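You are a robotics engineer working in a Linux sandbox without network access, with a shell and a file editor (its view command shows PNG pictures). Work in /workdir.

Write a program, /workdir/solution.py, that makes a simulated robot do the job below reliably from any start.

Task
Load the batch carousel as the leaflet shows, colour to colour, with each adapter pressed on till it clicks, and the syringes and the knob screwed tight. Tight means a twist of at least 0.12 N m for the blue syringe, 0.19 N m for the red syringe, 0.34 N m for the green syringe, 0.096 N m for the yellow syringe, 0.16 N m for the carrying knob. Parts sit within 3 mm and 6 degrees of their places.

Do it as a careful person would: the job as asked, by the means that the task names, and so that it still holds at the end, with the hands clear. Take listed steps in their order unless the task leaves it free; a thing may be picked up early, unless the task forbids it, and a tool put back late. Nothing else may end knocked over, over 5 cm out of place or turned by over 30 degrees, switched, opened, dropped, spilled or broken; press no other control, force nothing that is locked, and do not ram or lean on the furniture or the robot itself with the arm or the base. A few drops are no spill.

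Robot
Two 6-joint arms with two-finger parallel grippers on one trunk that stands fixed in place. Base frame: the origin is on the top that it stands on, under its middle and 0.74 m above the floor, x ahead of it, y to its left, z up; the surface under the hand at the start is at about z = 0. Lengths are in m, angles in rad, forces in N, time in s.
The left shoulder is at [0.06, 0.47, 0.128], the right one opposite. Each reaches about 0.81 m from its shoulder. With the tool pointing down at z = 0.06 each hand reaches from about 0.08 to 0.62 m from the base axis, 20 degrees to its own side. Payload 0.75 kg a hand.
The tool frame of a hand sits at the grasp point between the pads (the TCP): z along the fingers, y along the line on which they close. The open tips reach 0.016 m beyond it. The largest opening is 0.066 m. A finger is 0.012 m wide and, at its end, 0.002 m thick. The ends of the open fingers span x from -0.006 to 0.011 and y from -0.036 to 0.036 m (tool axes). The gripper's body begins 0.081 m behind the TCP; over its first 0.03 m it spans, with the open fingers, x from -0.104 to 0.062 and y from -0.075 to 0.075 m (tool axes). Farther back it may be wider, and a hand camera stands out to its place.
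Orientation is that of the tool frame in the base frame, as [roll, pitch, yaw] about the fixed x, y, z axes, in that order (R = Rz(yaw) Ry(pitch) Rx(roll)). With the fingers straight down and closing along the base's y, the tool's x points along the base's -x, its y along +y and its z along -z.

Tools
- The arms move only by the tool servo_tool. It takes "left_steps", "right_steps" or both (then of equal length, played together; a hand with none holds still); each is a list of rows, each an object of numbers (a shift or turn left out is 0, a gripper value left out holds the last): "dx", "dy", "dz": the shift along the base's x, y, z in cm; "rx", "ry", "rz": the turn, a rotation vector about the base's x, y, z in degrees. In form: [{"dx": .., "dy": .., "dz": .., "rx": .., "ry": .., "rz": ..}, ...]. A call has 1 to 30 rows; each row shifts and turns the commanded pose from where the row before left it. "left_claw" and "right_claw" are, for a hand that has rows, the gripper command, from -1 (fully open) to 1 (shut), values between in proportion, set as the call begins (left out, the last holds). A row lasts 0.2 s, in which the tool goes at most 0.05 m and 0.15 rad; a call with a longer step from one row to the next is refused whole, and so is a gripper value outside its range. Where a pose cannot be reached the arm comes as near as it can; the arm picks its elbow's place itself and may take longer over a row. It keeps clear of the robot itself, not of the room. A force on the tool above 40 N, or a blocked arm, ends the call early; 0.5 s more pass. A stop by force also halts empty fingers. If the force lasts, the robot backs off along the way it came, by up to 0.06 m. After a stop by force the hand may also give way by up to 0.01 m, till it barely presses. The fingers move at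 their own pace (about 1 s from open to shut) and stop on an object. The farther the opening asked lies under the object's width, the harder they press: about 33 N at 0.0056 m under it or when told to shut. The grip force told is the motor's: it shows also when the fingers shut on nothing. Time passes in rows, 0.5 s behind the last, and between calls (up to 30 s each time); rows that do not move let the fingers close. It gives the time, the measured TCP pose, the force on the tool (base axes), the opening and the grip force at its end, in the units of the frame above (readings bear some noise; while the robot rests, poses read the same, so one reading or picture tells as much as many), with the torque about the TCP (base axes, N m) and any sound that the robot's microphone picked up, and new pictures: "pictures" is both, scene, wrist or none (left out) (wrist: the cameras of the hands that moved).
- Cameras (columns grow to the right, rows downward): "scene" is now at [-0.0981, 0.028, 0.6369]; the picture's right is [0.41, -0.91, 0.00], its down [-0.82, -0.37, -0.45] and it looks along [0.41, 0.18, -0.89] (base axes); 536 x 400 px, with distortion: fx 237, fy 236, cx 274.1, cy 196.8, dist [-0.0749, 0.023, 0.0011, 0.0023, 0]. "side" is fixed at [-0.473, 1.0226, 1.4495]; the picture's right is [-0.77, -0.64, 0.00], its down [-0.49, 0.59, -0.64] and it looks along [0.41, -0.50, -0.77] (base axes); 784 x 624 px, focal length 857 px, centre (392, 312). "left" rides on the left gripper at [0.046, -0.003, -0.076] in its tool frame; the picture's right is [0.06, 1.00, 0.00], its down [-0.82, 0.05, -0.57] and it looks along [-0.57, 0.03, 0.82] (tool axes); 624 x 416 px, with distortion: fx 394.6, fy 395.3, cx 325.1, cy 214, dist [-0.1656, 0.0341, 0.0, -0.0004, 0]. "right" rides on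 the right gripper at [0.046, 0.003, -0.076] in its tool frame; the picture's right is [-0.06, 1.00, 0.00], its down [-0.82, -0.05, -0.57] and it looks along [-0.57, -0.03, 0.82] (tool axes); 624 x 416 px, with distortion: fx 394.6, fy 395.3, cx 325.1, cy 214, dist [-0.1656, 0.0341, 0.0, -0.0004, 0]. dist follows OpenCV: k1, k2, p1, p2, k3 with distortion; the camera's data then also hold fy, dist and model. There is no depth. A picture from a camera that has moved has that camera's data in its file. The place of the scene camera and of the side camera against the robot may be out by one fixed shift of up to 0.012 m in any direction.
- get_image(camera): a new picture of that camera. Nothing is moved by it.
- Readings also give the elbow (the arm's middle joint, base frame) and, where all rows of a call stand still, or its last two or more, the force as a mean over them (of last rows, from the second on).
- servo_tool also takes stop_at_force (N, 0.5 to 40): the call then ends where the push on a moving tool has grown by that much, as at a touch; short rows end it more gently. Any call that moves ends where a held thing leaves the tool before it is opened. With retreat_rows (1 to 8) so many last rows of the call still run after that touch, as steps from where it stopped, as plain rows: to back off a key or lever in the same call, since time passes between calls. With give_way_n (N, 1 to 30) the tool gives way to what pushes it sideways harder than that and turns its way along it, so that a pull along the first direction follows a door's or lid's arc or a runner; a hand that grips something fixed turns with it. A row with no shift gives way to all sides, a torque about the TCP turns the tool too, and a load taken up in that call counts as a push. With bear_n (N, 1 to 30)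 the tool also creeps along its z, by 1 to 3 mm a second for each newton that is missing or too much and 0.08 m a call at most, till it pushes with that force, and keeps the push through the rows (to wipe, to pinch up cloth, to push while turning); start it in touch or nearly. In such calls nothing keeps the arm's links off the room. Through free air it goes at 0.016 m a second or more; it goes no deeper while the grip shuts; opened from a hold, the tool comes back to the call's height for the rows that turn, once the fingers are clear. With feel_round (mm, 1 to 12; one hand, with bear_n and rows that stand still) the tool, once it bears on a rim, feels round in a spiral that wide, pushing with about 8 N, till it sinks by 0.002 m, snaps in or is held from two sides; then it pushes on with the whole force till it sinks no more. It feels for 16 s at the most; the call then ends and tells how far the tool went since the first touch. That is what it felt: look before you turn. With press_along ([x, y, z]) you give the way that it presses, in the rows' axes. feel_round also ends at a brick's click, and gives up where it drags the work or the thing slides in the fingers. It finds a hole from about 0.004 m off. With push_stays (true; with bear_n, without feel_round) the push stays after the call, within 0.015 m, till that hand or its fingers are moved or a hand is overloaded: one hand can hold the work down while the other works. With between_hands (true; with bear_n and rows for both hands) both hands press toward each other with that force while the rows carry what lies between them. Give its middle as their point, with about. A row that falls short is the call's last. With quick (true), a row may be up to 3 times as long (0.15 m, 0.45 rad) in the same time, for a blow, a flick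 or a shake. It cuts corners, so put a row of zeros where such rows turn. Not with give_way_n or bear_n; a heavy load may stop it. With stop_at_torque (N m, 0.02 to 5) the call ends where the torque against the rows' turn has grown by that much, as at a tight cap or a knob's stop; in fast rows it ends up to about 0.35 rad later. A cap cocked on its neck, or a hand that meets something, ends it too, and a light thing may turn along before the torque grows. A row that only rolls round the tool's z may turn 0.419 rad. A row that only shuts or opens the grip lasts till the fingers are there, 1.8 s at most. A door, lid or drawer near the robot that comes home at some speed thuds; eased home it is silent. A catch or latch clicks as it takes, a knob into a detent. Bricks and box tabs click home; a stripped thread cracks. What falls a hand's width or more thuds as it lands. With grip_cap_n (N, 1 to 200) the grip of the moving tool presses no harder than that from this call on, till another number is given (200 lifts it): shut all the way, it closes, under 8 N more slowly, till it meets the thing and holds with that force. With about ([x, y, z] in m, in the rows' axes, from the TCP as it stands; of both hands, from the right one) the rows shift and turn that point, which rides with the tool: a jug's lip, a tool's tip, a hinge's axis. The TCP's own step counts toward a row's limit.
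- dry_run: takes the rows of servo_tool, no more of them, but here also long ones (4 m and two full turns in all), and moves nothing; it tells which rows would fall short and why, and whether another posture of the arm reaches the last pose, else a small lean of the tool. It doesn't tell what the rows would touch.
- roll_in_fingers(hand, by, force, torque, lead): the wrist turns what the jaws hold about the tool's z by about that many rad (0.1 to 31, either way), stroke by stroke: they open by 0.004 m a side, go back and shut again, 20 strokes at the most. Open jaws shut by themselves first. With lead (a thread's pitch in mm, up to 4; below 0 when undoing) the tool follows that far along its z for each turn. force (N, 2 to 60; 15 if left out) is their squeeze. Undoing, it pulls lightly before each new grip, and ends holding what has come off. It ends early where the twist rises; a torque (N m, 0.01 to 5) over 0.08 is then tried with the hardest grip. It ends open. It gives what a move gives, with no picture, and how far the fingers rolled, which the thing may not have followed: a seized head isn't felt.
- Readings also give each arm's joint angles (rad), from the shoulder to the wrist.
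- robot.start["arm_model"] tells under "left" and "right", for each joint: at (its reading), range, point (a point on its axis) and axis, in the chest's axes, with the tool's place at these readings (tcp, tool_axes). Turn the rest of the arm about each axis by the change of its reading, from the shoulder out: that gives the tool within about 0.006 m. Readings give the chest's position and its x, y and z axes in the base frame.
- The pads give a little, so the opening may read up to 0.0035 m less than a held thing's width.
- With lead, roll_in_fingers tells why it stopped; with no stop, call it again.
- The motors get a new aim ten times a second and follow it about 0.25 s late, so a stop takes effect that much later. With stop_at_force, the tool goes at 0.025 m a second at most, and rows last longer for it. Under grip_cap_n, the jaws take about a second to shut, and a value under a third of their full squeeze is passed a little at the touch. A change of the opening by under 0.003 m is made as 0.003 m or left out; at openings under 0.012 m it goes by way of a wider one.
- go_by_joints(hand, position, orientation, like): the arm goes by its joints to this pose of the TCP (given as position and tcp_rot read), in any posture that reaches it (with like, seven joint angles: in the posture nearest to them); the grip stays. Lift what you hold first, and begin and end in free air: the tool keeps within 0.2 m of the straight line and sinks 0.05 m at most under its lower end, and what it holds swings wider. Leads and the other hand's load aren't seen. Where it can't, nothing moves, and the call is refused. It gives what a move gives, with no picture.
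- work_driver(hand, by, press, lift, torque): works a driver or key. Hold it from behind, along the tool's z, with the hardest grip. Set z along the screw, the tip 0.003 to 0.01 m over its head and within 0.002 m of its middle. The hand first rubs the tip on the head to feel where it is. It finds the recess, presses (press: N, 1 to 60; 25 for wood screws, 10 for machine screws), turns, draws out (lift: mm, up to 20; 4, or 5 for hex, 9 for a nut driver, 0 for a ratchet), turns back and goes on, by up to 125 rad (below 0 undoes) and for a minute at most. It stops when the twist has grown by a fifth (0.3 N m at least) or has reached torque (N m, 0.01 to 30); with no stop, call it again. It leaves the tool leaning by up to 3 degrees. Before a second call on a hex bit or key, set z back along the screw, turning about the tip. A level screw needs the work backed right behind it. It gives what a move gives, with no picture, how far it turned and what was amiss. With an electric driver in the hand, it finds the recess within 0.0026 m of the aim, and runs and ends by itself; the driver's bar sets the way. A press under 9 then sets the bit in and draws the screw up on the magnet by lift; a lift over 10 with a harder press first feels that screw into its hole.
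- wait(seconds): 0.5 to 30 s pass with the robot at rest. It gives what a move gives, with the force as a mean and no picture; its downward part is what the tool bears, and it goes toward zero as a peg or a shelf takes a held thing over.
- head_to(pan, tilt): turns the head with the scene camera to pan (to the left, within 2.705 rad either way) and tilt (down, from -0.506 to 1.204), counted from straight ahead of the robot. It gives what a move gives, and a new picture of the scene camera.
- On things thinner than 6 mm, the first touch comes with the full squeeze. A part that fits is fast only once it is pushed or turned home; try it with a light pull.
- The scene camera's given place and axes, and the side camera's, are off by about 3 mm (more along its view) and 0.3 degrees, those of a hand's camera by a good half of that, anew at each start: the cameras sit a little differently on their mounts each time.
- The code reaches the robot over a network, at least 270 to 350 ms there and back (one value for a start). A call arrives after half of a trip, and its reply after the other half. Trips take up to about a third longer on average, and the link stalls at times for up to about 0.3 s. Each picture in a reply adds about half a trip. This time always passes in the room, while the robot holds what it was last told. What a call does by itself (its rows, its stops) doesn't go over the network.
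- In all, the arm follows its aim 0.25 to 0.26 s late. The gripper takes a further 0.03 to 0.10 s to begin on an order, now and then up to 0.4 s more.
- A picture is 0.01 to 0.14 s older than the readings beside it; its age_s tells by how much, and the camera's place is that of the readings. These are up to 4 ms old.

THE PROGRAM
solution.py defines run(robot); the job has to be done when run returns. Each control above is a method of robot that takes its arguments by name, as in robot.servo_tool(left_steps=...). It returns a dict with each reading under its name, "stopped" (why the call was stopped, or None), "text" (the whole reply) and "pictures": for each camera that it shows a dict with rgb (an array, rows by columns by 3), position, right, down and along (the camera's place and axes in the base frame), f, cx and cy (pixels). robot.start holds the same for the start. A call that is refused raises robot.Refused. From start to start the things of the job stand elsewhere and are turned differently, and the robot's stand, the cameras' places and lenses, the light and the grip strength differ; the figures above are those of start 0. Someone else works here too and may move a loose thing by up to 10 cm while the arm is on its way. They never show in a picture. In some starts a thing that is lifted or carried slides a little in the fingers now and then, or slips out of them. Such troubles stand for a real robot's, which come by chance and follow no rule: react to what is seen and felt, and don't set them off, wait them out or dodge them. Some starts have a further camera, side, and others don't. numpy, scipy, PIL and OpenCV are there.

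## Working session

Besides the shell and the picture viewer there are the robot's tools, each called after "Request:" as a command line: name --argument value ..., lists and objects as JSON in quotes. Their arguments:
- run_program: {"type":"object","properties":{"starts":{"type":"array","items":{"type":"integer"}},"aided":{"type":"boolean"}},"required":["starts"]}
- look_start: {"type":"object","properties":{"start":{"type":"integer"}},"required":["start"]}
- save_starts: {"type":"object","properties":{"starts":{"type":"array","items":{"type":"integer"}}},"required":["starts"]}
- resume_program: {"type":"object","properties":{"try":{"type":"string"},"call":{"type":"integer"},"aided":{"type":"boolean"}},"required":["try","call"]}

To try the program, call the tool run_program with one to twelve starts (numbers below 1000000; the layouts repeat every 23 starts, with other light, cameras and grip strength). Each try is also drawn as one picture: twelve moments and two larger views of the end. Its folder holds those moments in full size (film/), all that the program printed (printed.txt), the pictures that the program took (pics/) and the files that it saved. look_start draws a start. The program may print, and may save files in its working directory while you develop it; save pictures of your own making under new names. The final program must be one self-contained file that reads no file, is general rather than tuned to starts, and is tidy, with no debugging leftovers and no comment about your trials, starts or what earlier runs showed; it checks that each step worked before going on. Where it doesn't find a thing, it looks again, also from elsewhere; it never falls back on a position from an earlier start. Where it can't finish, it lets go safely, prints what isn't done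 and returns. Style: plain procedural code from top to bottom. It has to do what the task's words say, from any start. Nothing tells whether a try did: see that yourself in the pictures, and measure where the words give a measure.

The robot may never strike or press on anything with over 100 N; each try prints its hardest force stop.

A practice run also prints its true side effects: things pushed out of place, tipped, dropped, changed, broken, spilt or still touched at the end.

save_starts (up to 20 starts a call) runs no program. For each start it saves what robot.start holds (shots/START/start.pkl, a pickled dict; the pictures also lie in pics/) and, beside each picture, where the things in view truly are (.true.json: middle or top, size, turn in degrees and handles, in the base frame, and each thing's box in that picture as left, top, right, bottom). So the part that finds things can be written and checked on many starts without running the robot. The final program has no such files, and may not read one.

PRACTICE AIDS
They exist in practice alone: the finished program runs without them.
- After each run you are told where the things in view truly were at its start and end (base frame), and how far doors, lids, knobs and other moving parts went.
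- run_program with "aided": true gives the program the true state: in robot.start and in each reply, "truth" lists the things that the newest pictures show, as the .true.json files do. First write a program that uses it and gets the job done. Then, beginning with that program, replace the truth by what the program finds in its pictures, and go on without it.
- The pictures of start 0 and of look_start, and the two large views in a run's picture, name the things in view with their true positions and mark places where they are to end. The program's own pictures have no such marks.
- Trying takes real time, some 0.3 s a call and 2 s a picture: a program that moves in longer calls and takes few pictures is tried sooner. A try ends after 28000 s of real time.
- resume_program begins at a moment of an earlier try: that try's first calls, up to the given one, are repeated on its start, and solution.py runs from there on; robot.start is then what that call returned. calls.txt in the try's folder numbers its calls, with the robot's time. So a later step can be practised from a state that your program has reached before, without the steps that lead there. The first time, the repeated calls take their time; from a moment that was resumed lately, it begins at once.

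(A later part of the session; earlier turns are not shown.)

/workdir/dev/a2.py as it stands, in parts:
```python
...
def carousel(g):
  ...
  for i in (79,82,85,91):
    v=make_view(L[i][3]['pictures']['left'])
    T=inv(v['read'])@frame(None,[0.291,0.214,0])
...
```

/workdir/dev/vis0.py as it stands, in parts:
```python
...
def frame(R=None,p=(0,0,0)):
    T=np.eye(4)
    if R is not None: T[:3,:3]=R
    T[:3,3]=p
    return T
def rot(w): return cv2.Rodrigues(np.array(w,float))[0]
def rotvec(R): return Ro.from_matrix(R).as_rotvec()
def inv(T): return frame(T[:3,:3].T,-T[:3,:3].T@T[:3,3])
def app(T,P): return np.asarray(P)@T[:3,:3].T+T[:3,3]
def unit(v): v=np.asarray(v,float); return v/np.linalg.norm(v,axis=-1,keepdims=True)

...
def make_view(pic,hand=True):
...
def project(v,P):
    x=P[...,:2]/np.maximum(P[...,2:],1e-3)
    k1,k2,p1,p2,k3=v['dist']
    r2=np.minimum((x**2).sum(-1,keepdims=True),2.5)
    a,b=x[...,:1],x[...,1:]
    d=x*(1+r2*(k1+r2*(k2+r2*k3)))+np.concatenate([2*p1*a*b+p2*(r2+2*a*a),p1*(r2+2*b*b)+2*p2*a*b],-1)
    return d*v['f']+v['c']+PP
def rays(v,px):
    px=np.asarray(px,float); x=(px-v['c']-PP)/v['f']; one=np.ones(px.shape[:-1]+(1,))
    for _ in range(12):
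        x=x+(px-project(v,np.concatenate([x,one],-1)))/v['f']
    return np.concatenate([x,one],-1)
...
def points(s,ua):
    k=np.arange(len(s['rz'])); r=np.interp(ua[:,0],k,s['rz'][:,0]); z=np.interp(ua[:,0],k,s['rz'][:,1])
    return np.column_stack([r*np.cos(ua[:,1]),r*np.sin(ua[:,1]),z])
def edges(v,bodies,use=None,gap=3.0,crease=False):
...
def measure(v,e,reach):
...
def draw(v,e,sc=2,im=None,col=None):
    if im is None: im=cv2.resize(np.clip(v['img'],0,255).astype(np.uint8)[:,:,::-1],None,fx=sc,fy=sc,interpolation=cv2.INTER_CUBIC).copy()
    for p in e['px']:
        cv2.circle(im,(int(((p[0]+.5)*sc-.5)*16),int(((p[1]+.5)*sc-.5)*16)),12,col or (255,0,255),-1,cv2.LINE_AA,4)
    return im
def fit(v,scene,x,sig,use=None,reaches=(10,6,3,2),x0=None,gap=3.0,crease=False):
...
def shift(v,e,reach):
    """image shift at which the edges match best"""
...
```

View /workdir/v/a.png

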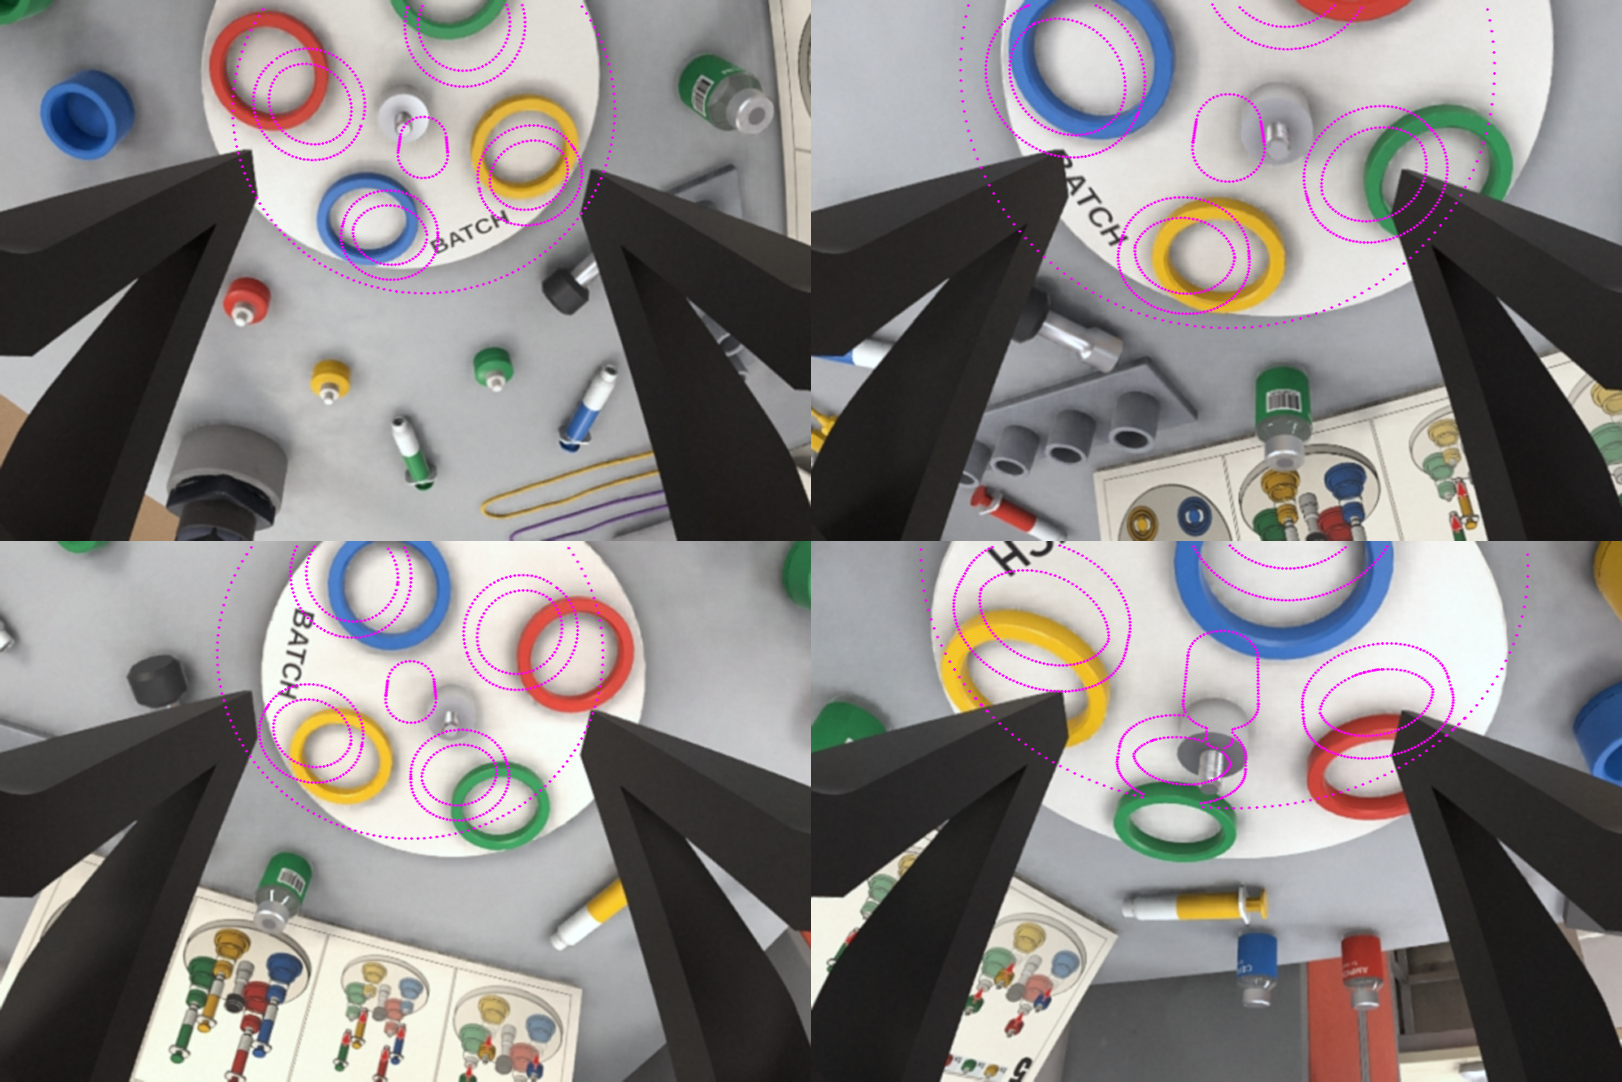

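```bash
cd /workdir; cat > dev/bundle.py <<'E'
import sys,pickle; sys.path.insert(0,'dev')
from vis0 import *
np.set_printoptions(precision=2,suppress=True,linewidth=200)
def delta(x): return frame(rot(x[3:6]),x[:3])
def bundle(views,Ts,model,g,gs,its=(4,3,2,2,2),crease=False,use=None,psig=None):
    """Ts: model->cam poses; model(g)-> bodies"""
    g=np.array(g,float); g0=g.copy(); gs=np.array(gs,float); ps=np.array([.02]*3+[.1]*3) if psig is None else psig
    for reach in its:
        Hg=np.eye(len(g)); bg=(g-g0)/gs; keep=[]; tot=[]
        MB=model(g); MD=[model(g+d) for d in np.diag(gs*1e-3)]
        for v,T in zip(views,Ts):
            e=edges(v,[(s,T@t) for s,t in MB],use,crease=crease); q,w=measure(v,e,reach)
            def res(B,T):
                P=np.zeros((len(q),3))
                for k in np.unique(e['k']):
                    m=e['k']==k; P[m]=app(T@B[k][1],points(B[k][0],e['ua'][m]))
                return ((project(v,P)-q)*e['n']).sum(1)
            r=res(MB,T); Jg=np.column_stack([res(B,T)-r for B in MD])*1e3
            Jp=np.column_stack([res(MB,T@delta(d))-r for d in np.diag(ps*1e-3)])*1e3
            ww=w/(1+(r/(reach/2.5))**2)**2
            Hp=Jp.T@(Jp*ww[:,None])+np.eye(6); C=Jg.T@(Jp*ww[:,None]); bp=Jp.T@(ww*r)
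            Hg+=Jg.T@(Jg*ww[:,None])-C@np.linalg.solve(Hp,C.T); bg+=Jg.T@(ww*r)-C@np.linalg.solve(Hp,bp)
            keep.append((Hp,C,bp)); tot.append(np.median(np.abs(r[w>0])))
        dg=-np.linalg.solve(Hg,bg); g=g+dg*gs
        Ts=[T@delta(-np.linalg.solve(Hp,bp+C.T@dg)*ps) for T,(Hp,C,bp) in zip(Ts,keep)]
        print(g,'res',np.mean(tot))
    print('sd',np.sqrt(np.diag(np.linalg.inv(Hg)))*gs*.3)
    return g,Ts
def first(v,B,T,reach=60,use=None):
    for it in range(2):
        e=edges(v,[(s,T@t) for s,t in B],use,gap=8); d,sc=shift(v,e,reach if it==0 else 15)
        c=e['px'].mean(0); a=unit(rays(v,c)); b=unit(rays(v,c+d)); T=frame(rot(np.cross(a,b)))@T
    x,qual,C,e=fit(v,lambda x:[(s,T@delta(x)@t) for s,t in B],np.zeros(6),np.array([.01]*3+[.06]*3),use,(16,12,8,5,3,2))
    return T@delta(x),qual
E
cat > dev/a3.py <<'E'
import sys; sys.path.insert(0,'dev')
from bundle import *
from a2 import carousel
g=[12,62,21.5,27.5,7,12,28,4,48]
B=carousel(g); V=[];Ts=[]
for run in (2,25):
  L=pickle.load(open(f'runs/005_start{run}/log.pkl','rb'))
  for i in range(78,97):
    v=make_view(L[i][3]['pictures']['left'])
    T=inv(v['read'])@frame(None,[0.291,0.214,0])
    T,q=first(v,B,T); print(i,round(q,2),end=' ')
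    V.append(v);Ts.append(T)
print()
g,Ts=bundle(V,Ts,carousel,g,[2,3,3,3,3,3,5,2,.01],(6,5,4,3,3,2,2,2))
g,Ts=bundle(V,Ts,carousel,g,[2,3,3,3,3,3,5,2,3],(3,3,2,2,2),crease=True)
pickle.dump((g,Ts),open('dev/a3.pkl','wb'))
B=carousel(g);ims=[draw(V[i],edges(V[i],[(s,Ts[i]@t) for s,t in B],crease=True),3)[:700,500:1500] for i in (1,4,13,17)]
cv2.imwrite('v/a.png',np.vstack([np.hstack(ims[:2]),np.hstack(ims[2:])]))
E
time python3 dev/a3.py
```

```text
78 0.29 79 0.28 80 0.37 81 0.27 82 0.38 83 0.38 84 0.37 85 0.37 86 0.38 87 0.38 88 0.39 89 0.34 90 0.33 91 0.38 92 0.23 93 0.39 94 0.24 95 0.39 96 0.34 78 0.26 79 0.27 80 0.35 81 0.34 82 0.41 83 0.41 84 0.36 85 0.37 86 0.35 87 0.37 88 0.37 89 0.32 90 0.24 91 0.38 92 0.23 93 0.39 94 0.32 95 0.38 96 0.31 
[11.19 64.56 21.79 27.65  7.26 12.11 26.56  3.26 48.  ] res 1.4176627120806176
[10.8  66.06 21.98 27.78  7.47 12.16 26.16  2.67 48.  ] res 1.0872643747259199
[11.04 66.27 21.97 27.77  7.55 12.04 26.69  2.59 48.  ] res 0.36124036759246286
[11.35 66.3  21.95 27.79  7.52 12.02 27.05  2.59 48.  ] res 0.2117977144187236
[12.21 66.31 21.95 27.79  7.5  12.02 27.92  2.6  48.  ] res 0.20040982612584965
[12.71 66.31 21.93 27.81  7.47 12.03 28.39  2.63 48.  ] res 0.19595681600656753
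[13.   66.31 21.92 27.81  7.46 12.03 28.68  2.63 48.  ] res 0.186921379883978
[13.26 66.31 21.92 27.82  7.45 12.03 28.94  2.63 48.  ] res 0.18330254942963548
sd [0.12 0.   0.   0.   0.01 0.01 0.12 0.03 0.  ]
[13.35 66.31 21.93 27.81  7.44 12.02 29.05  2.65 47.68] res 0.229729989549254
[13.43 66.31 21.94 27.81  7.45 12.02 29.14  2.67 47.45] res 0.23489078773367916
[13.48 66.31 21.93 27.81  7.47 12.02 29.21  2.69 47.35] res 0.22381570456624553
[13.51 66.3  21.93 27.81  7.47 12.02 29.25  2.7  47.28] res 0.22007316525962287
[13.53 66.3  21.93 27.81  7.47 12.02 29.27  2.7  47.23] res 0.21919765810086708
sd [0.43 0.   0.   0.   0.01 0.   0.43 0.01 0.43]
real	0m15.765s
user	0m14.863s
sys	0m0.684s
```

View /workdir/v/a.png

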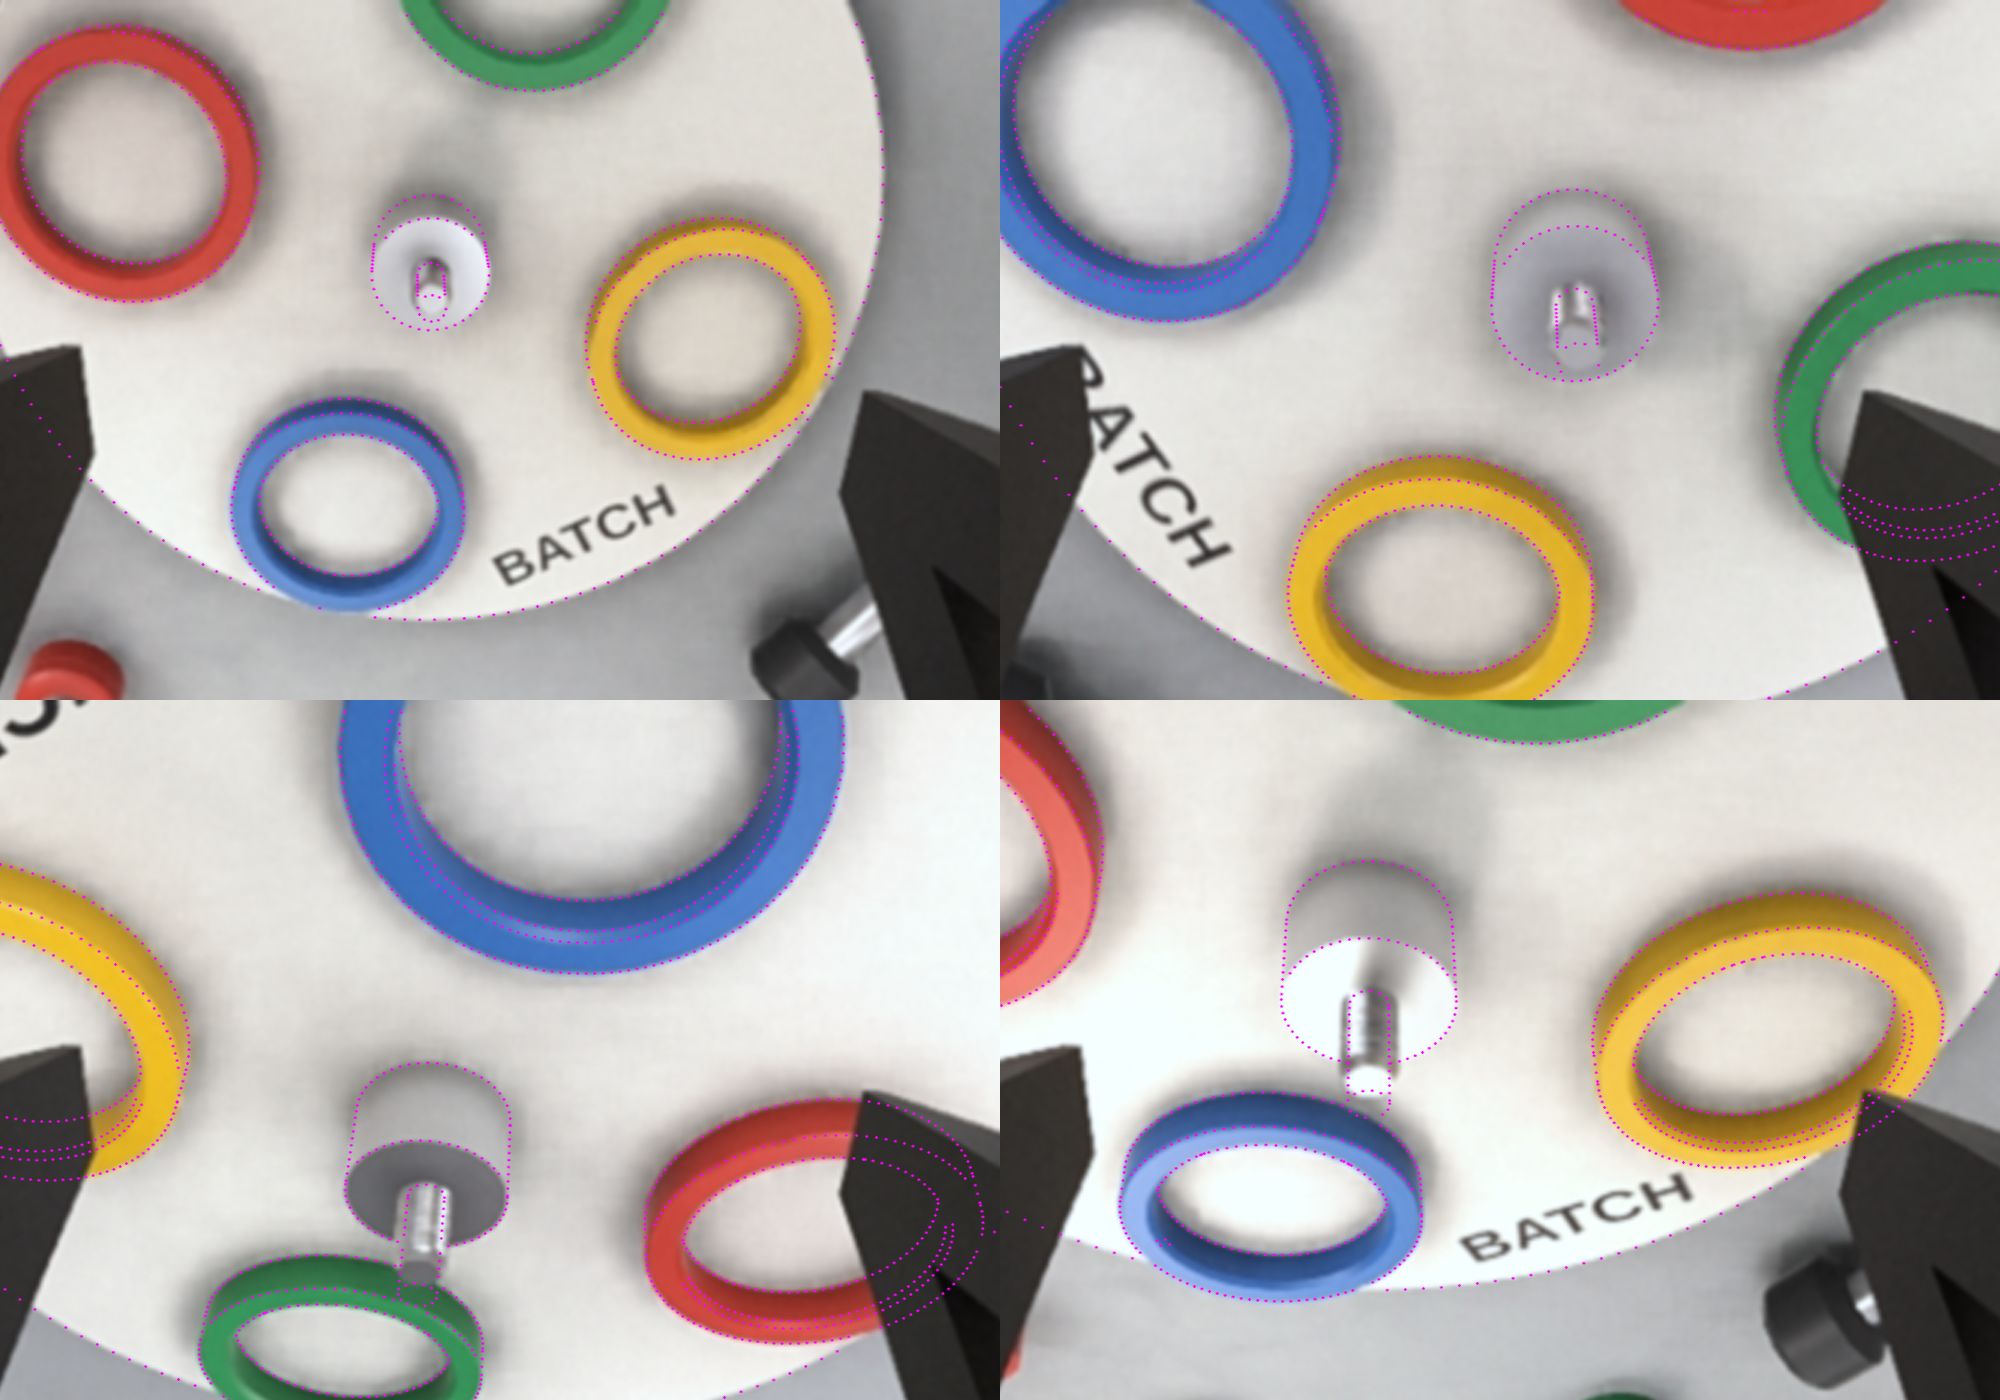

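```bash
cd /workdir; cat > dev/kin0.py <<'E'
from bundle import *
JI=[0,1,3,4,5,6]
def arm(model):
    a=dict(at=np.array(model['at'])[JI],p=np.array(model['point'])[JI]+[0,0,.128],w=unit(np.array(model['axis'])[JI]))
    U,_,Vt=np.linalg.svd(np.array(model['tool_axes']).T)
    a['T']=frame(U@Vt,np.array(model['tcp'])+[0,0,.128]); return a
def fk(a,q):
    T=np.eye(4); P=[];W=[]
    for p,w,d in zip(a['p'],a['w'],q-a['at']):
        P.append(app(T,p)); W.append(T[:3,:3]@w)
        R=rot(w*d); T=T@frame(R,p-R@p)
    return T@a['T'],np.array(P),np.array(W)
def tcp(r,h): return frame(Ro.from_euler('xyz',r[h+'_tcp_rot']).as_matrix(),r[h+'_position'])
def qs(r,h): return np.array(r[h+'_joint angles'])[JI]
def log6(T): return np.r_[T[:3,3],rotvec(T[:3,:3])]
def show(x): return np.r_[x[:3]*1000,np.degrees(x[3:])]
E
cat > dev/a4.py <<'E'
import sys; sys.path.insert(0,'dev')
from kin0 import *
from a2 import carousel
g=[16,66.3,21.93,27.81,7.47,12,32,4,48]
B=carousel(g)
out={}
for run in (2,25):
  L=pickle.load(open(f'runs/005_start{run}/log.pkl','rb'))
  a=arm(L[0][3]['arm_model']['left']); D=[]
  C=frame(None,[0.291,0.214,0])
  for i in range(1,len(L)):
    r=L[i][3]
    if 'left' not in r.get('pictures',{}): continue
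    v=make_view(r['pictures']['left'])
    T,q=first(v,B,inv(v['read'])@C)
    Tt=tcp(r,'left'); M=inv(Tt)@v['read']; true=C@inv(T)@inv(M)
    F=fk(a,qs(r,'left'))[0]
    print(i,L[i][1],round(q,2),'err',show(np.r_[true[:3,3]-Tt[:3,3],rotvec(true[:3,:3]@Tt[:3,:3].T)]),'q',qs(r,'left'),'fk',np.abs(show(log6(inv(F)@Tt))).max().round(1))
    D.append(dict(i=i,T=T,q=qs(r,'left'),Tt=Tt,M=M,F=np.r_[r['left_contact_force'],r['left_ft_torque']]))
  out[run]=(a,D)
  print(show(log6(M)))
pickle.dump(out,open('dev/a4.pkl','wb'))
E
time python3 dev/a4.py
```

```text
1 a 0.94 err [-4.82 -9.33  0.27 -3.96 -1.72 -0.06] q [ 0.81  0.01  1.78 -0.    1.35  0.28] fk 0.3
7 ax0 0.94 err [-4.84 -9.29  0.52 -4.04 -1.76 -0.11] q [ 0.8   0.02  1.78 -0.    1.35  0.28] fk 0.4
9 ax0 0.94 err [-4.7  -9.    0.11 -3.97 -1.76 -0.02] q [ 0.8   0.02  1.78 -0.    1.35  0.27] fk 0.2
11 ax0 0.95 err [-4.49 -9.18  0.38 -3.98 -1.81 -0.07] q [ 0.79  0.03  1.77 -0.    1.35  0.27] fk 0.3
13 ax0 0.95 err [-4.72 -8.95  0.16 -3.92 -1.84 -0.08] q [ 0.79  0.03  1.77 -0.    1.35  0.26] fk 0.1
15 ax0 0.95 err [-4.49 -9.09  0.25 -3.96 -1.87 -0.07] q [ 0.79  0.03  1.76 -0.    1.35  0.26] fk 0.4
17 ax0 0.95 err [-4.5  -9.23  0.27 -3.93 -1.87 -0.06] q [ 0.79  0.03  1.77 -0.    1.35  0.26] fk 0.2
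19 ax0 0.94 err [-3.99 -8.77  0.64 -4.01 -1.85 -0.02] q [ 0.79  0.03  1.77 -0.    1.35  0.27] fk 0.3
21 ax0 0.93 err [-4.25 -9.46  0.46 -4.03 -1.77 -0.09] q [ 0.8   0.03  1.78 -0.    1.35  0.27] fk 0.7
23 ax1 0.93 err [-4.47 -8.83  0.46 -4.02 -1.72 -0.08] q [ 0.8   0.03  1.78 -0.    1.35  0.27] fk 0.2
25 ax1 0.92 err [-4.21 -8.96  0.39 -4.04 -1.73 -0.08] q [ 0.79  0.02  1.78 -0.    1.35  0.27] fk 0.4
27 ax1 0.94 err [-4.3  -9.19  0.51 -3.95 -1.72 -0.05] q [ 0.79  0.02  1.79 -0.    1.35  0.27] fk 0.5
29 ax1 0.96 err [-4.51 -9.21  0.53 -3.96 -1.74 -0.08] q [ 0.79  0.02  1.79 -0.    1.34  0.26] fk 0.6
31 ax1 0.96 err [-4.45 -9.18  0.56 -3.94 -1.75 -0.06] q [ 0.79  0.02  1.79 -0.    1.34  0.26] fk 0.6
33 ax1 0.95 err [-4.05 -9.01  0.33 -3.93 -1.81 -0.03] q [ 0.79  0.01  1.79 -0.    1.34  0.26] fk 0.2
35 ax1 0.93 err [-4.4  -9.14  0.3  -3.98 -1.76 -0.05] q [ 0.79  0.01  1.79 -0.    1.34  0.27] fk 0.7
37 ax1 0.95 err [-4.39 -9.05  0.38 -3.97 -1.71 -0.06] q [ 0.8   0.01  1.79 -0.    1.35  0.27] fk 0.6
39 ax2 0.94 err [-4.7  -9.08  0.23 -3.91 -1.81 -0.04] q [ 0.8   0.01  1.79 -0.    1.35  0.27] fk 0.4
41 ax2 0.94 err [-4.66 -9.21  0.33 -3.98 -1.75 -0.08] q [ 0.8   0.02  1.78 -0.    1.35  0.27] fk 0.4
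43 ax2 0.94 err [-4.8  -9.06  0.27 -3.95 -1.73 -0.09] q [ 0.8   0.02  1.77 -0.    1.36  0.27] fk 0.5
45 ax2 0.93 err [-4.41 -9.2   0.17 -3.99 -1.76 -0.11] q [ 0.8   0.02  1.77 -0.    1.37  0.27] fk 0.1
47 ax2 0.93 err [-4.48 -9.29  0.45 -3.99 -1.77 -0.11] q [ 0.8   0.02  1.77 -0.    1.37  0.27] fk 0.5
49 ax2 0.93 err [-4.48 -9.14  0.26 -4.02 -1.73 -0.12] q [ 0.8   0.02  1.77 -0.    1.36  0.27] fk 0.3
51 ax2 0.93 err [-4.43 -9.05  0.75 -4.   -1.71 -0.1 ] q [ 0.8   0.02  1.77 -0.    1.35  0.27] fk 0.3
53 ax2 0.94 err [-4.29 -9.28  0.41 -4.02 -1.73 -0.08] q [ 0.8   0.02  1.78 -0.    1.35  0.27] fk 0.3
55 rot0 0.94 err [-4.73 -9.03  0.   -4.18 -1.64 -0.12] q [ 0.81  0.02  1.77 -0.02  1.37  0.29] fk 0.2
57 rot0 0.92 err [-4.91 -9.58 -0.29 -4.12 -1.56 -0.21] q [ 0.82  0.04  1.75 -0.04  1.4   0.31] fk 0.4
59 rot0 0.94 err [-4.89 -9.12  0.04 -3.98 -1.59 -0.19] q [ 0.82  0.04  1.75 -0.03  1.38  0.3 ] fk 0.4
61 rot0 0.95 err [-4.61 -9.46  0.3  -4.   -1.7  -0.12] q [ 0.81  0.04  1.77 -0.01  1.35  0.28] fk 0.1
63 rot1 0.92 err [-4.17 -9.11  0.09 -3.97 -1.89 -0.06] q [0.79 0.04 1.77 0.02 1.37 0.26] fk 0.2
65 rot1 0.92 err [-3.82 -8.76 -0.02 -3.97 -1.86  0.09] q [0.78 0.04 1.75 0.04 1.4  0.24] fk 0.5
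67 rot1 0.92 err [-4.14 -8.85  0.22 -4.03 -1.71 -0.01] q [0.78 0.04 1.75 0.03 1.38 0.25] fk 0.3
69 rot1 0.94 err [-4.24 -9.17  0.44 -4.05 -1.69 -0.02] q [0.8  0.04 1.77 0.   1.35 0.27] fk 0.3
71 rot2 0.93 err [-4.45 -9.4   0.47 -3.97 -1.73 -0.1 ] q [0.8  0.03 1.77 0.   1.35 0.31] fk 0.6
73 rot2 0.94 err [-4.76 -9.25  0.29 -3.96 -1.76 -0.05] q [ 0.8   0.03  1.78 -0.    1.35  0.34] fk 0.5
75 rot2 0.93 err [-4.64 -9.28  0.39 -4.   -1.76 -0.06] q [ 0.8   0.03  1.78 -0.    1.35  0.31] fk 0.3
77 rot2 0.95 err [-4.22 -9.4   0.42 -3.93 -1.78  0.06] q [0.8  0.03 1.78 0.   1.35 0.28] fk 0.2
78 view 0.93 err [ -4.69 -10.04   0.21  -3.64  -1.74   0.29] q [ 0.77  0.02  1.94  0.02  1.2  -1.34] fk 0.2
79 view 0.92 err [-4.   -8.68  0.47 -3.65 -1.79 -0.12] q [ 0.7  -0.08  1.78  0.    1.45 -1.39] fk 0.5
80 view 0.9 err [ -4.96 -10.09   0.48  -3.89  -1.5    0.07] q [ 0.82 -0.04  1.98 -0.03  1.19 -0.49] fk 0.5
81 view 0.93 err [-5.07 -9.6   0.16 -3.92 -1.67 -0.16] q [ 0.77 -0.16  1.88 -0.01  1.45 -0.54] fk 0.3
82 view 0.94 err [ -5.27 -10.28   0.4   -3.97  -1.46   0.08] q [ 0.87 -0.05  2.   -0.02  1.18  0.35] fk 0.3
83 view 0.96 err [ -6.62 -10.18   0.02  -4.12  -1.42  -0.13] q [ 0.89 -0.17  1.89 -0.    1.45  0.37] fk 0.3
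84 view 0.95 err [-6.05 -9.92  0.17 -3.95 -1.44  0.08] q [ 0.91 -0.02  1.96 -0.02  1.19  1.17] fk 0.4
85 view 0.97 err [ -7.53 -10.77  -0.04  -4.01  -1.29  -0.15] q [ 0.96 -0.09  1.8  -0.    1.45  1.23] fk 0.2
86 view 0.93 err [-6.37 -9.64  0.25 -3.78 -1.55  0.14] q [ 0.9   0.03  1.9  -0.02  1.19  1.95] fk 0.3
87 view 0.95 err [ -7.5  -10.44   0.28  -3.8   -1.32  -0.14] q [ 0.95  0.03  1.66 -0.    1.47  2.  ] fk 0.3
88 view 0.92 err [-6.86 -9.88  0.37 -3.62 -1.59  0.07] q [ 0.88  0.06  1.86 -0.02  1.2   2.71] fk 0.1
89 view 0.93 err [ -6.81 -10.13   0.16  -3.58  -1.47  -0.19] q [0.89 0.1  1.56 0.   1.49 2.72] fk 0.1
90 view 0.93 err [ 0.7  -2.73 -0.26 -2.24 -3.26  2.  ] q [0.5  0.02 2.05 0.5  1.14 1.33] fk 0.3
91 view 0.95 err [-11.23 -10.16  -4.86  -3.89   0.45  -0.86] q [ 1.16  0.25  1.75 -0.35  1.42  2.3 ] fk 0.6
92 view 0.92 err [-4.11 -8.71 -5.61 -3.99 -1.66  0.66] q [0.76 0.41 1.5  0.11 1.67 0.23] fk 0.2
93 view 0.95 err [-10.09 -10.55   4.22  -3.84  -0.41  -0.65] q [ 1.02 -0.31  2.41 -0.32  0.68  0.69] fk 0.1
94 view 0.94 err [-10.56 -11.96  -5.39  -3.79   0.41  -0.74] q [ 1.1   0.22  1.79 -0.34  1.41 -0.88] fk 0.3
95 view 0.96 err [ 0.95 -4.17  0.49 -1.95 -3.11  1.85] q [ 0.45  0.03  2.04  0.48  1.15 -1.86] fk 0.3
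96 g 0.94 err [-5.5  -9.94  0.42 -3.99 -1.58 -0.21] q [ 0.84 -0.04  1.72 -0.    1.48  0.32] fk 0.4
97 claw 0.93 err [-5.47 -9.75  0.07 -4.02 -1.58 -0.21] q [ 0.84 -0.04  1.72 -0.    1.48  0.32] fk 0.3
98 claw 0.93 err [-5.38 -9.85  0.16 -3.97 -1.55 -0.19] q [ 0.84 -0.04  1.72 -0.    1.48  0.32] fk 0.3
99 claw 0.95 err [-5.52 -9.75  0.12 -4.   -1.59 -0.19] q [ 0.84 -0.04  1.72 -0.    1.48  0.32] fk 0.2
100 claw 0.93 err [-5.36 -9.8   0.24 -4.   -1.54 -0.22] q [ 0.84 -0.04  1.72 -0.    1.48  0.32] fk 0.3
101 claw 0.93 err [-5.49 -9.73  0.18 -4.01 -1.57 -0.21] q [ 0.84 -0.04  1.72 -0.    1.48  0.32] fk 0.5
102 claw 0.95 err [-5.14 -9.72  0.52 -4.   -1.52 -0.2 ] q [ 0.84 -0.04  1.72 -0.    1.47  0.32] fk 0.4
[ 46.48  -3.21 -75.42 -28.08 -26.58  83.62]
1 a 0.91 err [ -4.71 -10.62  -0.46  -3.87  -1.75  -0.13] q [ 0.8   0.01  1.79 -0.01  1.35  0.28] fk 0.5
7 ax0 0.91 err [ -4.33 -10.23  -0.16  -3.88  -1.75  -0.13] q [ 0.8   0.02  1.78 -0.01  1.35  0.28] fk 0.6
9 ax0 0.92 err [ -4.62 -10.32  -0.3   -3.87  -1.78  -0.11] q [ 0.8   0.02  1.78 -0.01  1.35  0.27] fk 0.3
11 ax0 0.92 err [ -5.08 -10.42  -0.44  -3.85  -1.79  -0.14] q [ 0.79  0.03  1.77 -0.01  1.35  0.27] fk 0.1
13 ax0 0.93 err [ -4.76 -10.16  -0.27  -3.87  -1.85  -0.11] q [ 0.79  0.03  1.77 -0.01  1.35  0.27] fk 0.3
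15 ax0 0.93 err [ -4.56 -10.27  -0.26  -3.85  -1.8   -0.11] q [ 0.79  0.03  1.77 -0.01  1.35  0.27] fk 0.5
17 ax0 0.92 err [ -4.67 -10.54  -0.1   -3.84  -1.89  -0.07] q [ 0.79  0.03  1.77 -0.01  1.35  0.27] fk 0.3
19 ax0 0.93 err [ -4.71 -10.47  -0.07  -3.85  -1.81  -0.11] q [ 0.79  0.03  1.77 -0.01  1.35  0.27] fk 0.1
21 ax0 0.92 err [ -4.63 -10.66  -0.19  -3.84  -1.8   -0.08] q [ 0.8   0.03  1.77 -0.01  1.35  0.28] fk 0.4
23 ax1 0.92 err [ -4.64 -10.51  -0.12  -3.85  -1.77  -0.11] q [ 0.8   0.03  1.78 -0.01  1.34  0.28] fk 0.3
25 ax1 0.91 err [ -4.68 -10.32   0.01  -3.92  -1.77  -0.12] q [ 0.8   0.02  1.79 -0.01  1.34  0.27] fk 0.2
27 ax1 0.93 err [ -4.64 -10.53   0.12  -3.85  -1.8   -0.08] q [ 0.79  0.02  1.79 -0.01  1.34  0.27] fk 0.4
29 ax1 0.93 err [ -4.32 -10.47  -0.02  -3.82  -1.81  -0.07] q [ 0.79  0.01  1.8  -0.01  1.34  0.26] fk 0.2
31 ax1 0.92 err [ -4.3  -10.42  -0.04  -3.82  -1.79  -0.09] q [ 0.79  0.01  1.8  -0.01  1.34  0.26] fk 0.4
33 ax1 0.92 err [ -4.65 -10.6   -0.08  -3.86  -1.76  -0.1 ] q [ 0.79  0.01  1.8  -0.01  1.34  0.27] fk 0.3
35 ax1 0.92 err [ -4.66 -10.43  -0.06  -3.86  -1.79  -0.09] q [ 0.79  0.01  1.8  -0.01  1.34  0.27] fk 0.3
37 ax1 0.91 err [ -4.62 -10.19  -0.34  -3.9   -1.77  -0.11] q [ 0.8   0.01  1.8  -0.01  1.34  0.27] fk 0.2
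39 ax2 0.9 err [ -4.8  -10.37  -0.39  -3.9   -1.73  -0.13] q [ 0.8   0.01  1.79 -0.01  1.34  0.28] fk 0.7
41 ax2 0.91 err [ -4.67 -10.6    0.    -3.81  -1.76  -0.1 ] q [ 0.8   0.01  1.78 -0.01  1.35  0.28] fk 0.4
43 ax2 0.91 err [ -4.5  -10.42  -0.02  -3.88  -1.77  -0.14] q [ 0.8   0.01  1.78 -0.01  1.36  0.28] fk 0.5
45 ax2 0.92 err [ -4.66 -10.33  -0.11  -3.9   -1.72  -0.15] q [ 0.8   0.01  1.77 -0.01  1.36  0.28] fk 0.5
47 ax2 0.92 err [ -4.67 -10.48  -0.09  -3.87  -1.73  -0.15] q [ 0.8   0.01  1.77 -0.01  1.36  0.28] fk 0.3
49 ax2 0.92 err [ -4.56 -10.46  -0.03  -3.85  -1.76  -0.12] q [ 0.8   0.01  1.77 -0.01  1.36  0.28] fk 0.4
51 ax2 0.94 err [ -4.61 -10.42  -0.01  -3.88  -1.73  -0.14] q [ 0.8   0.01  1.77 -0.01  1.35  0.28] fk 0.3
53 ax2 0.93 err [ -4.78 -10.51  -0.05  -3.88  -1.81  -0.11] q [ 0.8   0.01  1.78 -0.01  1.34  0.28] fk 0.1
55 rot0 0.92 err [ -4.86 -10.63  -0.48  -3.96  -1.64  -0.17] q [ 0.81  0.03  1.77 -0.03  1.36  0.29] fk 0.4
57 rot0 0.91 err [ -5.05 -10.48  -0.87  -4.02  -1.46  -0.21] q [ 0.82  0.04  1.75 -0.05  1.4   0.31] fk 0.2
59 rot0 0.92 err [ -4.92 -10.5   -0.39  -3.88  -1.68  -0.2 ] q [ 0.81  0.04  1.76 -0.03  1.37  0.3 ] fk 0.5
61 rot0 0.92 err [ -4.64 -10.72   0.01  -3.87  -1.76  -0.14] q [ 0.8   0.03  1.77 -0.01  1.35  0.28] fk 0.5
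63 rot1 0.89 err [ -4.39 -10.35  -0.38  -3.85  -1.83  -0.03] q [0.79 0.03 1.77 0.02 1.36 0.26] fk 0.3
65 rot1 0.89 err [ -4.18 -10.18  -0.54  -3.85  -1.87   0.05] q [0.78 0.04 1.75 0.04 1.39 0.24] fk 0.3
67 rot1 0.91 err [ -4.18 -10.23   0.1   -3.95  -1.76  -0.03] q [0.78 0.04 1.76 0.03 1.37 0.25] fk 0.1
69 rot1 0.93 err [ -4.55 -10.56  -0.14  -3.91  -1.72  -0.11] q [0.79 0.04 1.77 0.   1.35 0.27] fk 0.2
71 rot2 0.91 err [ -4.66 -10.45  -0.29  -3.81  -1.79  -0.19] q [ 0.8   0.03  1.78 -0.    1.35  0.3 ] fk 0.6
73 rot2 0.91 err [ -4.54 -10.3   -0.3   -3.87  -1.78  -0.1 ] q [ 0.8   0.03  1.78 -0.01  1.34  0.34] fk 0.2
75 rot2 0.91 err [ -4.69 -10.44  -0.04  -3.88  -1.79   0.02] q [ 0.8   0.03  1.78 -0.    1.34  0.32] fk 0.4
77 rot2 0.92 err [ -4.66 -10.29   0.03  -3.85  -1.75  -0.1 ] q [ 0.8   0.03  1.78 -0.    1.34  0.28] fk 0.1
78 view 0.91 err [ -6.47 -10.77  -0.43  -3.85  -1.82   0.28] q [ 0.77  0.02  1.94  0.03  1.2  -1.35] fk 0.5
79 view 0.92 err [-6.05 -9.78 -0.3  -3.89 -1.96 -0.13] q [ 0.7  -0.07  1.76  0.01  1.47 -1.4 ] fk 0.2
80 view 0.87 err [ -6.09 -11.63  -0.21  -3.94  -1.6    0.02] q [ 0.83 -0.04  1.99 -0.03  1.18 -0.48] fk 0.1
81 view 0.9 err [ -6.2  -11.14  -0.33  -3.88  -1.85  -0.21] q [ 0.77 -0.16  1.87 -0.    1.45 -0.54] fk 0.5
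82 view 0.93 err [ -5.64 -11.46   0.09  -3.91  -1.54   0.09] q [ 0.87 -0.05  2.   -0.03  1.18  0.36] fk 0.2
83 view 0.94 err [ -6.93 -11.41  -0.34  -4.02  -1.54  -0.16] q [ 0.88 -0.17  1.89 -0.    1.45  0.36] fk 0.4
84 view 0.95 err [ -5.68 -10.91  -0.01  -3.72  -1.47   0.1 ] q [ 0.9  -0.01  1.96 -0.02  1.18  1.17] fk 0.4
85 view 0.94 err [ -7.43 -11.72  -0.49  -3.78  -1.23  -0.12] q [ 0.96 -0.09  1.81 -0.    1.45  1.23] fk 0.3
86 view 0.91 err [-6.59 -9.7  -0.2  -3.67 -1.38  0.1 ] q [ 0.9   0.04  1.9  -0.02  1.19  1.95] fk 0.2
87 view 0.91 err [ -7.67 -10.51  -0.7   -3.68  -1.15  -0.17] q [ 0.96  0.03  1.67 -0.01  1.47  2.01] fk 0.4
88 view 0.91 err [-7.15 -9.41 -0.09 -3.69 -1.33  0.06] q [ 0.88  0.06  1.86 -0.02  1.2   2.72] fk 0.2
89 view 0.9 err [-7.17 -9.53 -0.25 -3.73 -1.25 -0.19] q [0.89 0.09 1.57 0.   1.49 2.72] fk 0.6
90 view 0.91 err [ 0.61 -3.16 -0.91 -2.1  -3.07  1.94] q [0.5  0.02 2.04 0.49 1.14 1.33] fk 0.4
91 view 0.92 err [-10.7  -10.09  -5.17  -3.77   0.53  -0.82] q [ 1.15  0.25  1.75 -0.35  1.42  2.29] fk 0.3
92 view 0.89 err [-4.79 -9.86 -6.29 -3.89 -1.85  0.58] q [0.76 0.41 1.5  0.11 1.67 0.24] fk 0.5
93 view 0.95 err [-10.42 -12.12   3.97  -3.83  -0.54  -0.63] q [ 1.02 -0.32  2.41 -0.33  0.68  0.71] fk 0.6
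94 view 0.94 err [-12.14 -11.89  -6.15  -4.1    0.33  -0.78] q [ 1.1   0.22  1.78 -0.34  1.41 -0.89] fk 0.3
95 view 0.94 err [-0.94 -5.01  0.34 -2.15 -3.23  1.92] q [ 0.45  0.02  2.05  0.48  1.14 -1.86] fk 0.2
96 g 0.91 err [ -5.4  -11.43  -0.01  -3.85  -1.54  -0.24] q [ 0.84 -0.04  1.72 -0.01  1.47  0.31] fk 0.2
97 claw 0.91 err [ -5.36 -11.39   0.07  -3.85  -1.53  -0.25] q [ 0.84 -0.04  1.72 -0.01  1.47  0.31] fk 0.4
98 claw 0.91 err [ -5.28 -11.42   0.05  -3.83  -1.5   -0.25] q [ 0.84 -0.04  1.72 -0.01  1.47  0.31] fk 0.3
99 claw 0.91 err [ -5.22 -11.62   0.13  -3.78  -1.48  -0.25] q [ 0.84 -0.04  1.72 -0.01  1.47  0.31] fk 0.3
100 claw 0.91 err [ -5.15 -11.62   0.16  -3.79  -1.46  -0.26] q [ 0.84 -0.04  1.72 -0.01  1.47  0.31] fk 0.3
101 claw 0.9 err [ -5.25 -11.42   0.19  -3.83  -1.48  -0.27] q [ 0.84 -0.04  1.72 -0.01  1.47  0.31] fk 0.3
102 claw 0.9 err [ -5.18 -11.49   0.16  -3.82  -1.47  -0.27] q [ 0.84 -0.04  1.72 -0.01  1.47  0.31] fk 0.3
[ 46.1   -2.23 -75.4  -28.12 -26.51  83.57]
real	0m21.992s
user	0m21.456s
sys	0m0.793s
```

```bash
cd /workdir; cat > dev/a5.py <<'E'
import sys; sys.path.insert(0,'dev')
from kin0 import *
from scipy.optimize import least_squares
out=pickle.load(open('dev/a4.pkl','rb'))
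def grav(a,q):
    T,P,W=fk(a,q)
    pts=[(P[1]+P[2])/2,(P[2]+P[4])/2,app(T,[0,0,-.11])]; ms=[1.5,1.0,1.0]; first=[1,3,5]
    tau=np.zeros(6)
    for p,m,f in zip(pts,ms,first):
        for j in range(f+1): tau[j]+=W[j]@np.cross(p-P[j],[0,0,-9.81*m])
    return tau
for run,(a,D) in out.items():
    D=[d for d in D if d['i']>=77 and d['i']<98 or d['i'] in(1,57,65)]
    for d in D: d['g']=grav(a,d['q'])
    for name,sig in (('off+mount',np.r_[[.05]*6,[1e-6]*6,[.002]*3,[.003]*3,.001,.001,.0005,1e-6,1e-6,.01]),
                     ('off+sag+mount',np.r_[[.05]*6,[.02]*6,[.002]*3,[.003]*3,.001,.001,.0005,1e-6,1e-6,.01]),
                     ('off+sag+mount+base',np.r_[[.05]*6,[.02]*6,[.002]*3,[.003]*3,.01,.01,.01,.02,.02,.02]),
                     ):
        def res(x,pr=True):
            x=x*sig; R=[]
            C=frame(None,[0.291,0.214,0])@delta(x[18:24])
            for d in D:
                F0=fk(a,d['q'])[0]; F=fk(a,d['q']+x[:6]+x[6:12]*d['g'])[0]
                Tt=F@inv(F0)@d['Tt']
                pred=Tt@delta(x[12:18])@d['M']
                true=C@inv(d['T'])
                R.append(log6(inv(pred@inv(d['M']))@true@inv(d['M'])))
            R=np.array(R)
            if not pr: return R
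            return np.r_[(R/([.0003]*3+[.0015]*3)).ravel(),x/sig]
        s=least_squares(res,np.zeros(24)); x=s.x*sig
        R=res(s.x,False)
        print(run,name,'rms',show(np.sqrt((R**2).mean(0))),'\n  off',np.degrees(x[:6]),'sag deg/Nm',np.degrees(x[6:12]),'\n  mount',show(x[12:18]),'car',show(x[18:]))
    print(D[0]['g'])
E
time python3 dev/a5.py
```

```text
2 off+mount rms [0.41 0.21 0.18 0.04 0.1  0.03] 
  off [ 0.87  0.03 -0.07  1.45 -3.79 -0.97] sag deg/Nm [-0.  0. -0.  0. -0. -0.] 
  mount [-0.46  0.53 -0.91  0.17 -0.12  0.01] car [ 7.33 -7.    1.21  0.    0.   -1.45]
2 off+sag+mount rms [0.41 0.23 0.17 0.04 0.1  0.03] 
  off [ 0.88 -0.28  0.09  1.45 -3.78 -0.96] sag deg/Nm [ 0.    0.03 -0.01  0.34  0.08  0.  ] 
  mount [-0.43  0.54 -0.72  0.17 -0.12  0.01] car [ 6.79 -6.41  1.21  0.    0.   -1.44]
2 off+sag+mount+base rms [0.35 0.16 0.16 0.04 0.09 0.03] 
  off [-0.07  0.41 -0.24  1.4  -3.67 -1.  ] sag deg/Nm [-0.    0.01 -0.01  0.38  0.07 -0.  ] 
  mount [-0.49  0.53 -0.61  0.16 -0.1   0.01] car [11.73 -2.71 -0.66  0.3   0.2  -0.56]
[0.   6.01 4.31 0.   0.   0.  ]
25 off+mount rms [0.34 0.34 0.19 0.07 0.08 0.04] 
  off [ 0.97  0.02 -0.02  1.51 -3.83 -0.97] sag deg/Nm [ 0.  0. -0.  0. -0.  0.] 
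  mount [-1.28 -0.08 -0.17 -0.01 -0.16  0.01] car [ 7.43 -7.06  0.81  0.   -0.   -1.52]
25 off+sag+mount rms [0.35 0.36 0.17 0.07 0.08 0.04] 
  off [ 0.97 -0.28  0.17  1.51 -3.82 -0.96] sag deg/Nm [-0.    0.03 -0.01  0.31  0.04 -0.01] 
  mount [-1.25 -0.07 -0.04 -0.01 -0.15  0.01] car [ 6.9  -6.48  0.86  0.   -0.   -1.51]
25 off+sag+mount+base rms [0.29 0.28 0.17 0.07 0.07 0.04] 
  off [-0.02  0.63 -0.22  1.42 -3.79 -1.01] sag deg/Nm [-0.    0.01  0.02  0.59  0.13 -0.01] 
  mount [-1.31 -0.08  0.63 -0.03 -0.13  0.01] car [11.83 -1.97 -3.45  0.51  0.32 -0.59]
[ 0.    6.    4.29  0.01 -0.01 -0.  ]
real	0m8.123s
user	0m8.088s
sys	0m0.096s
```

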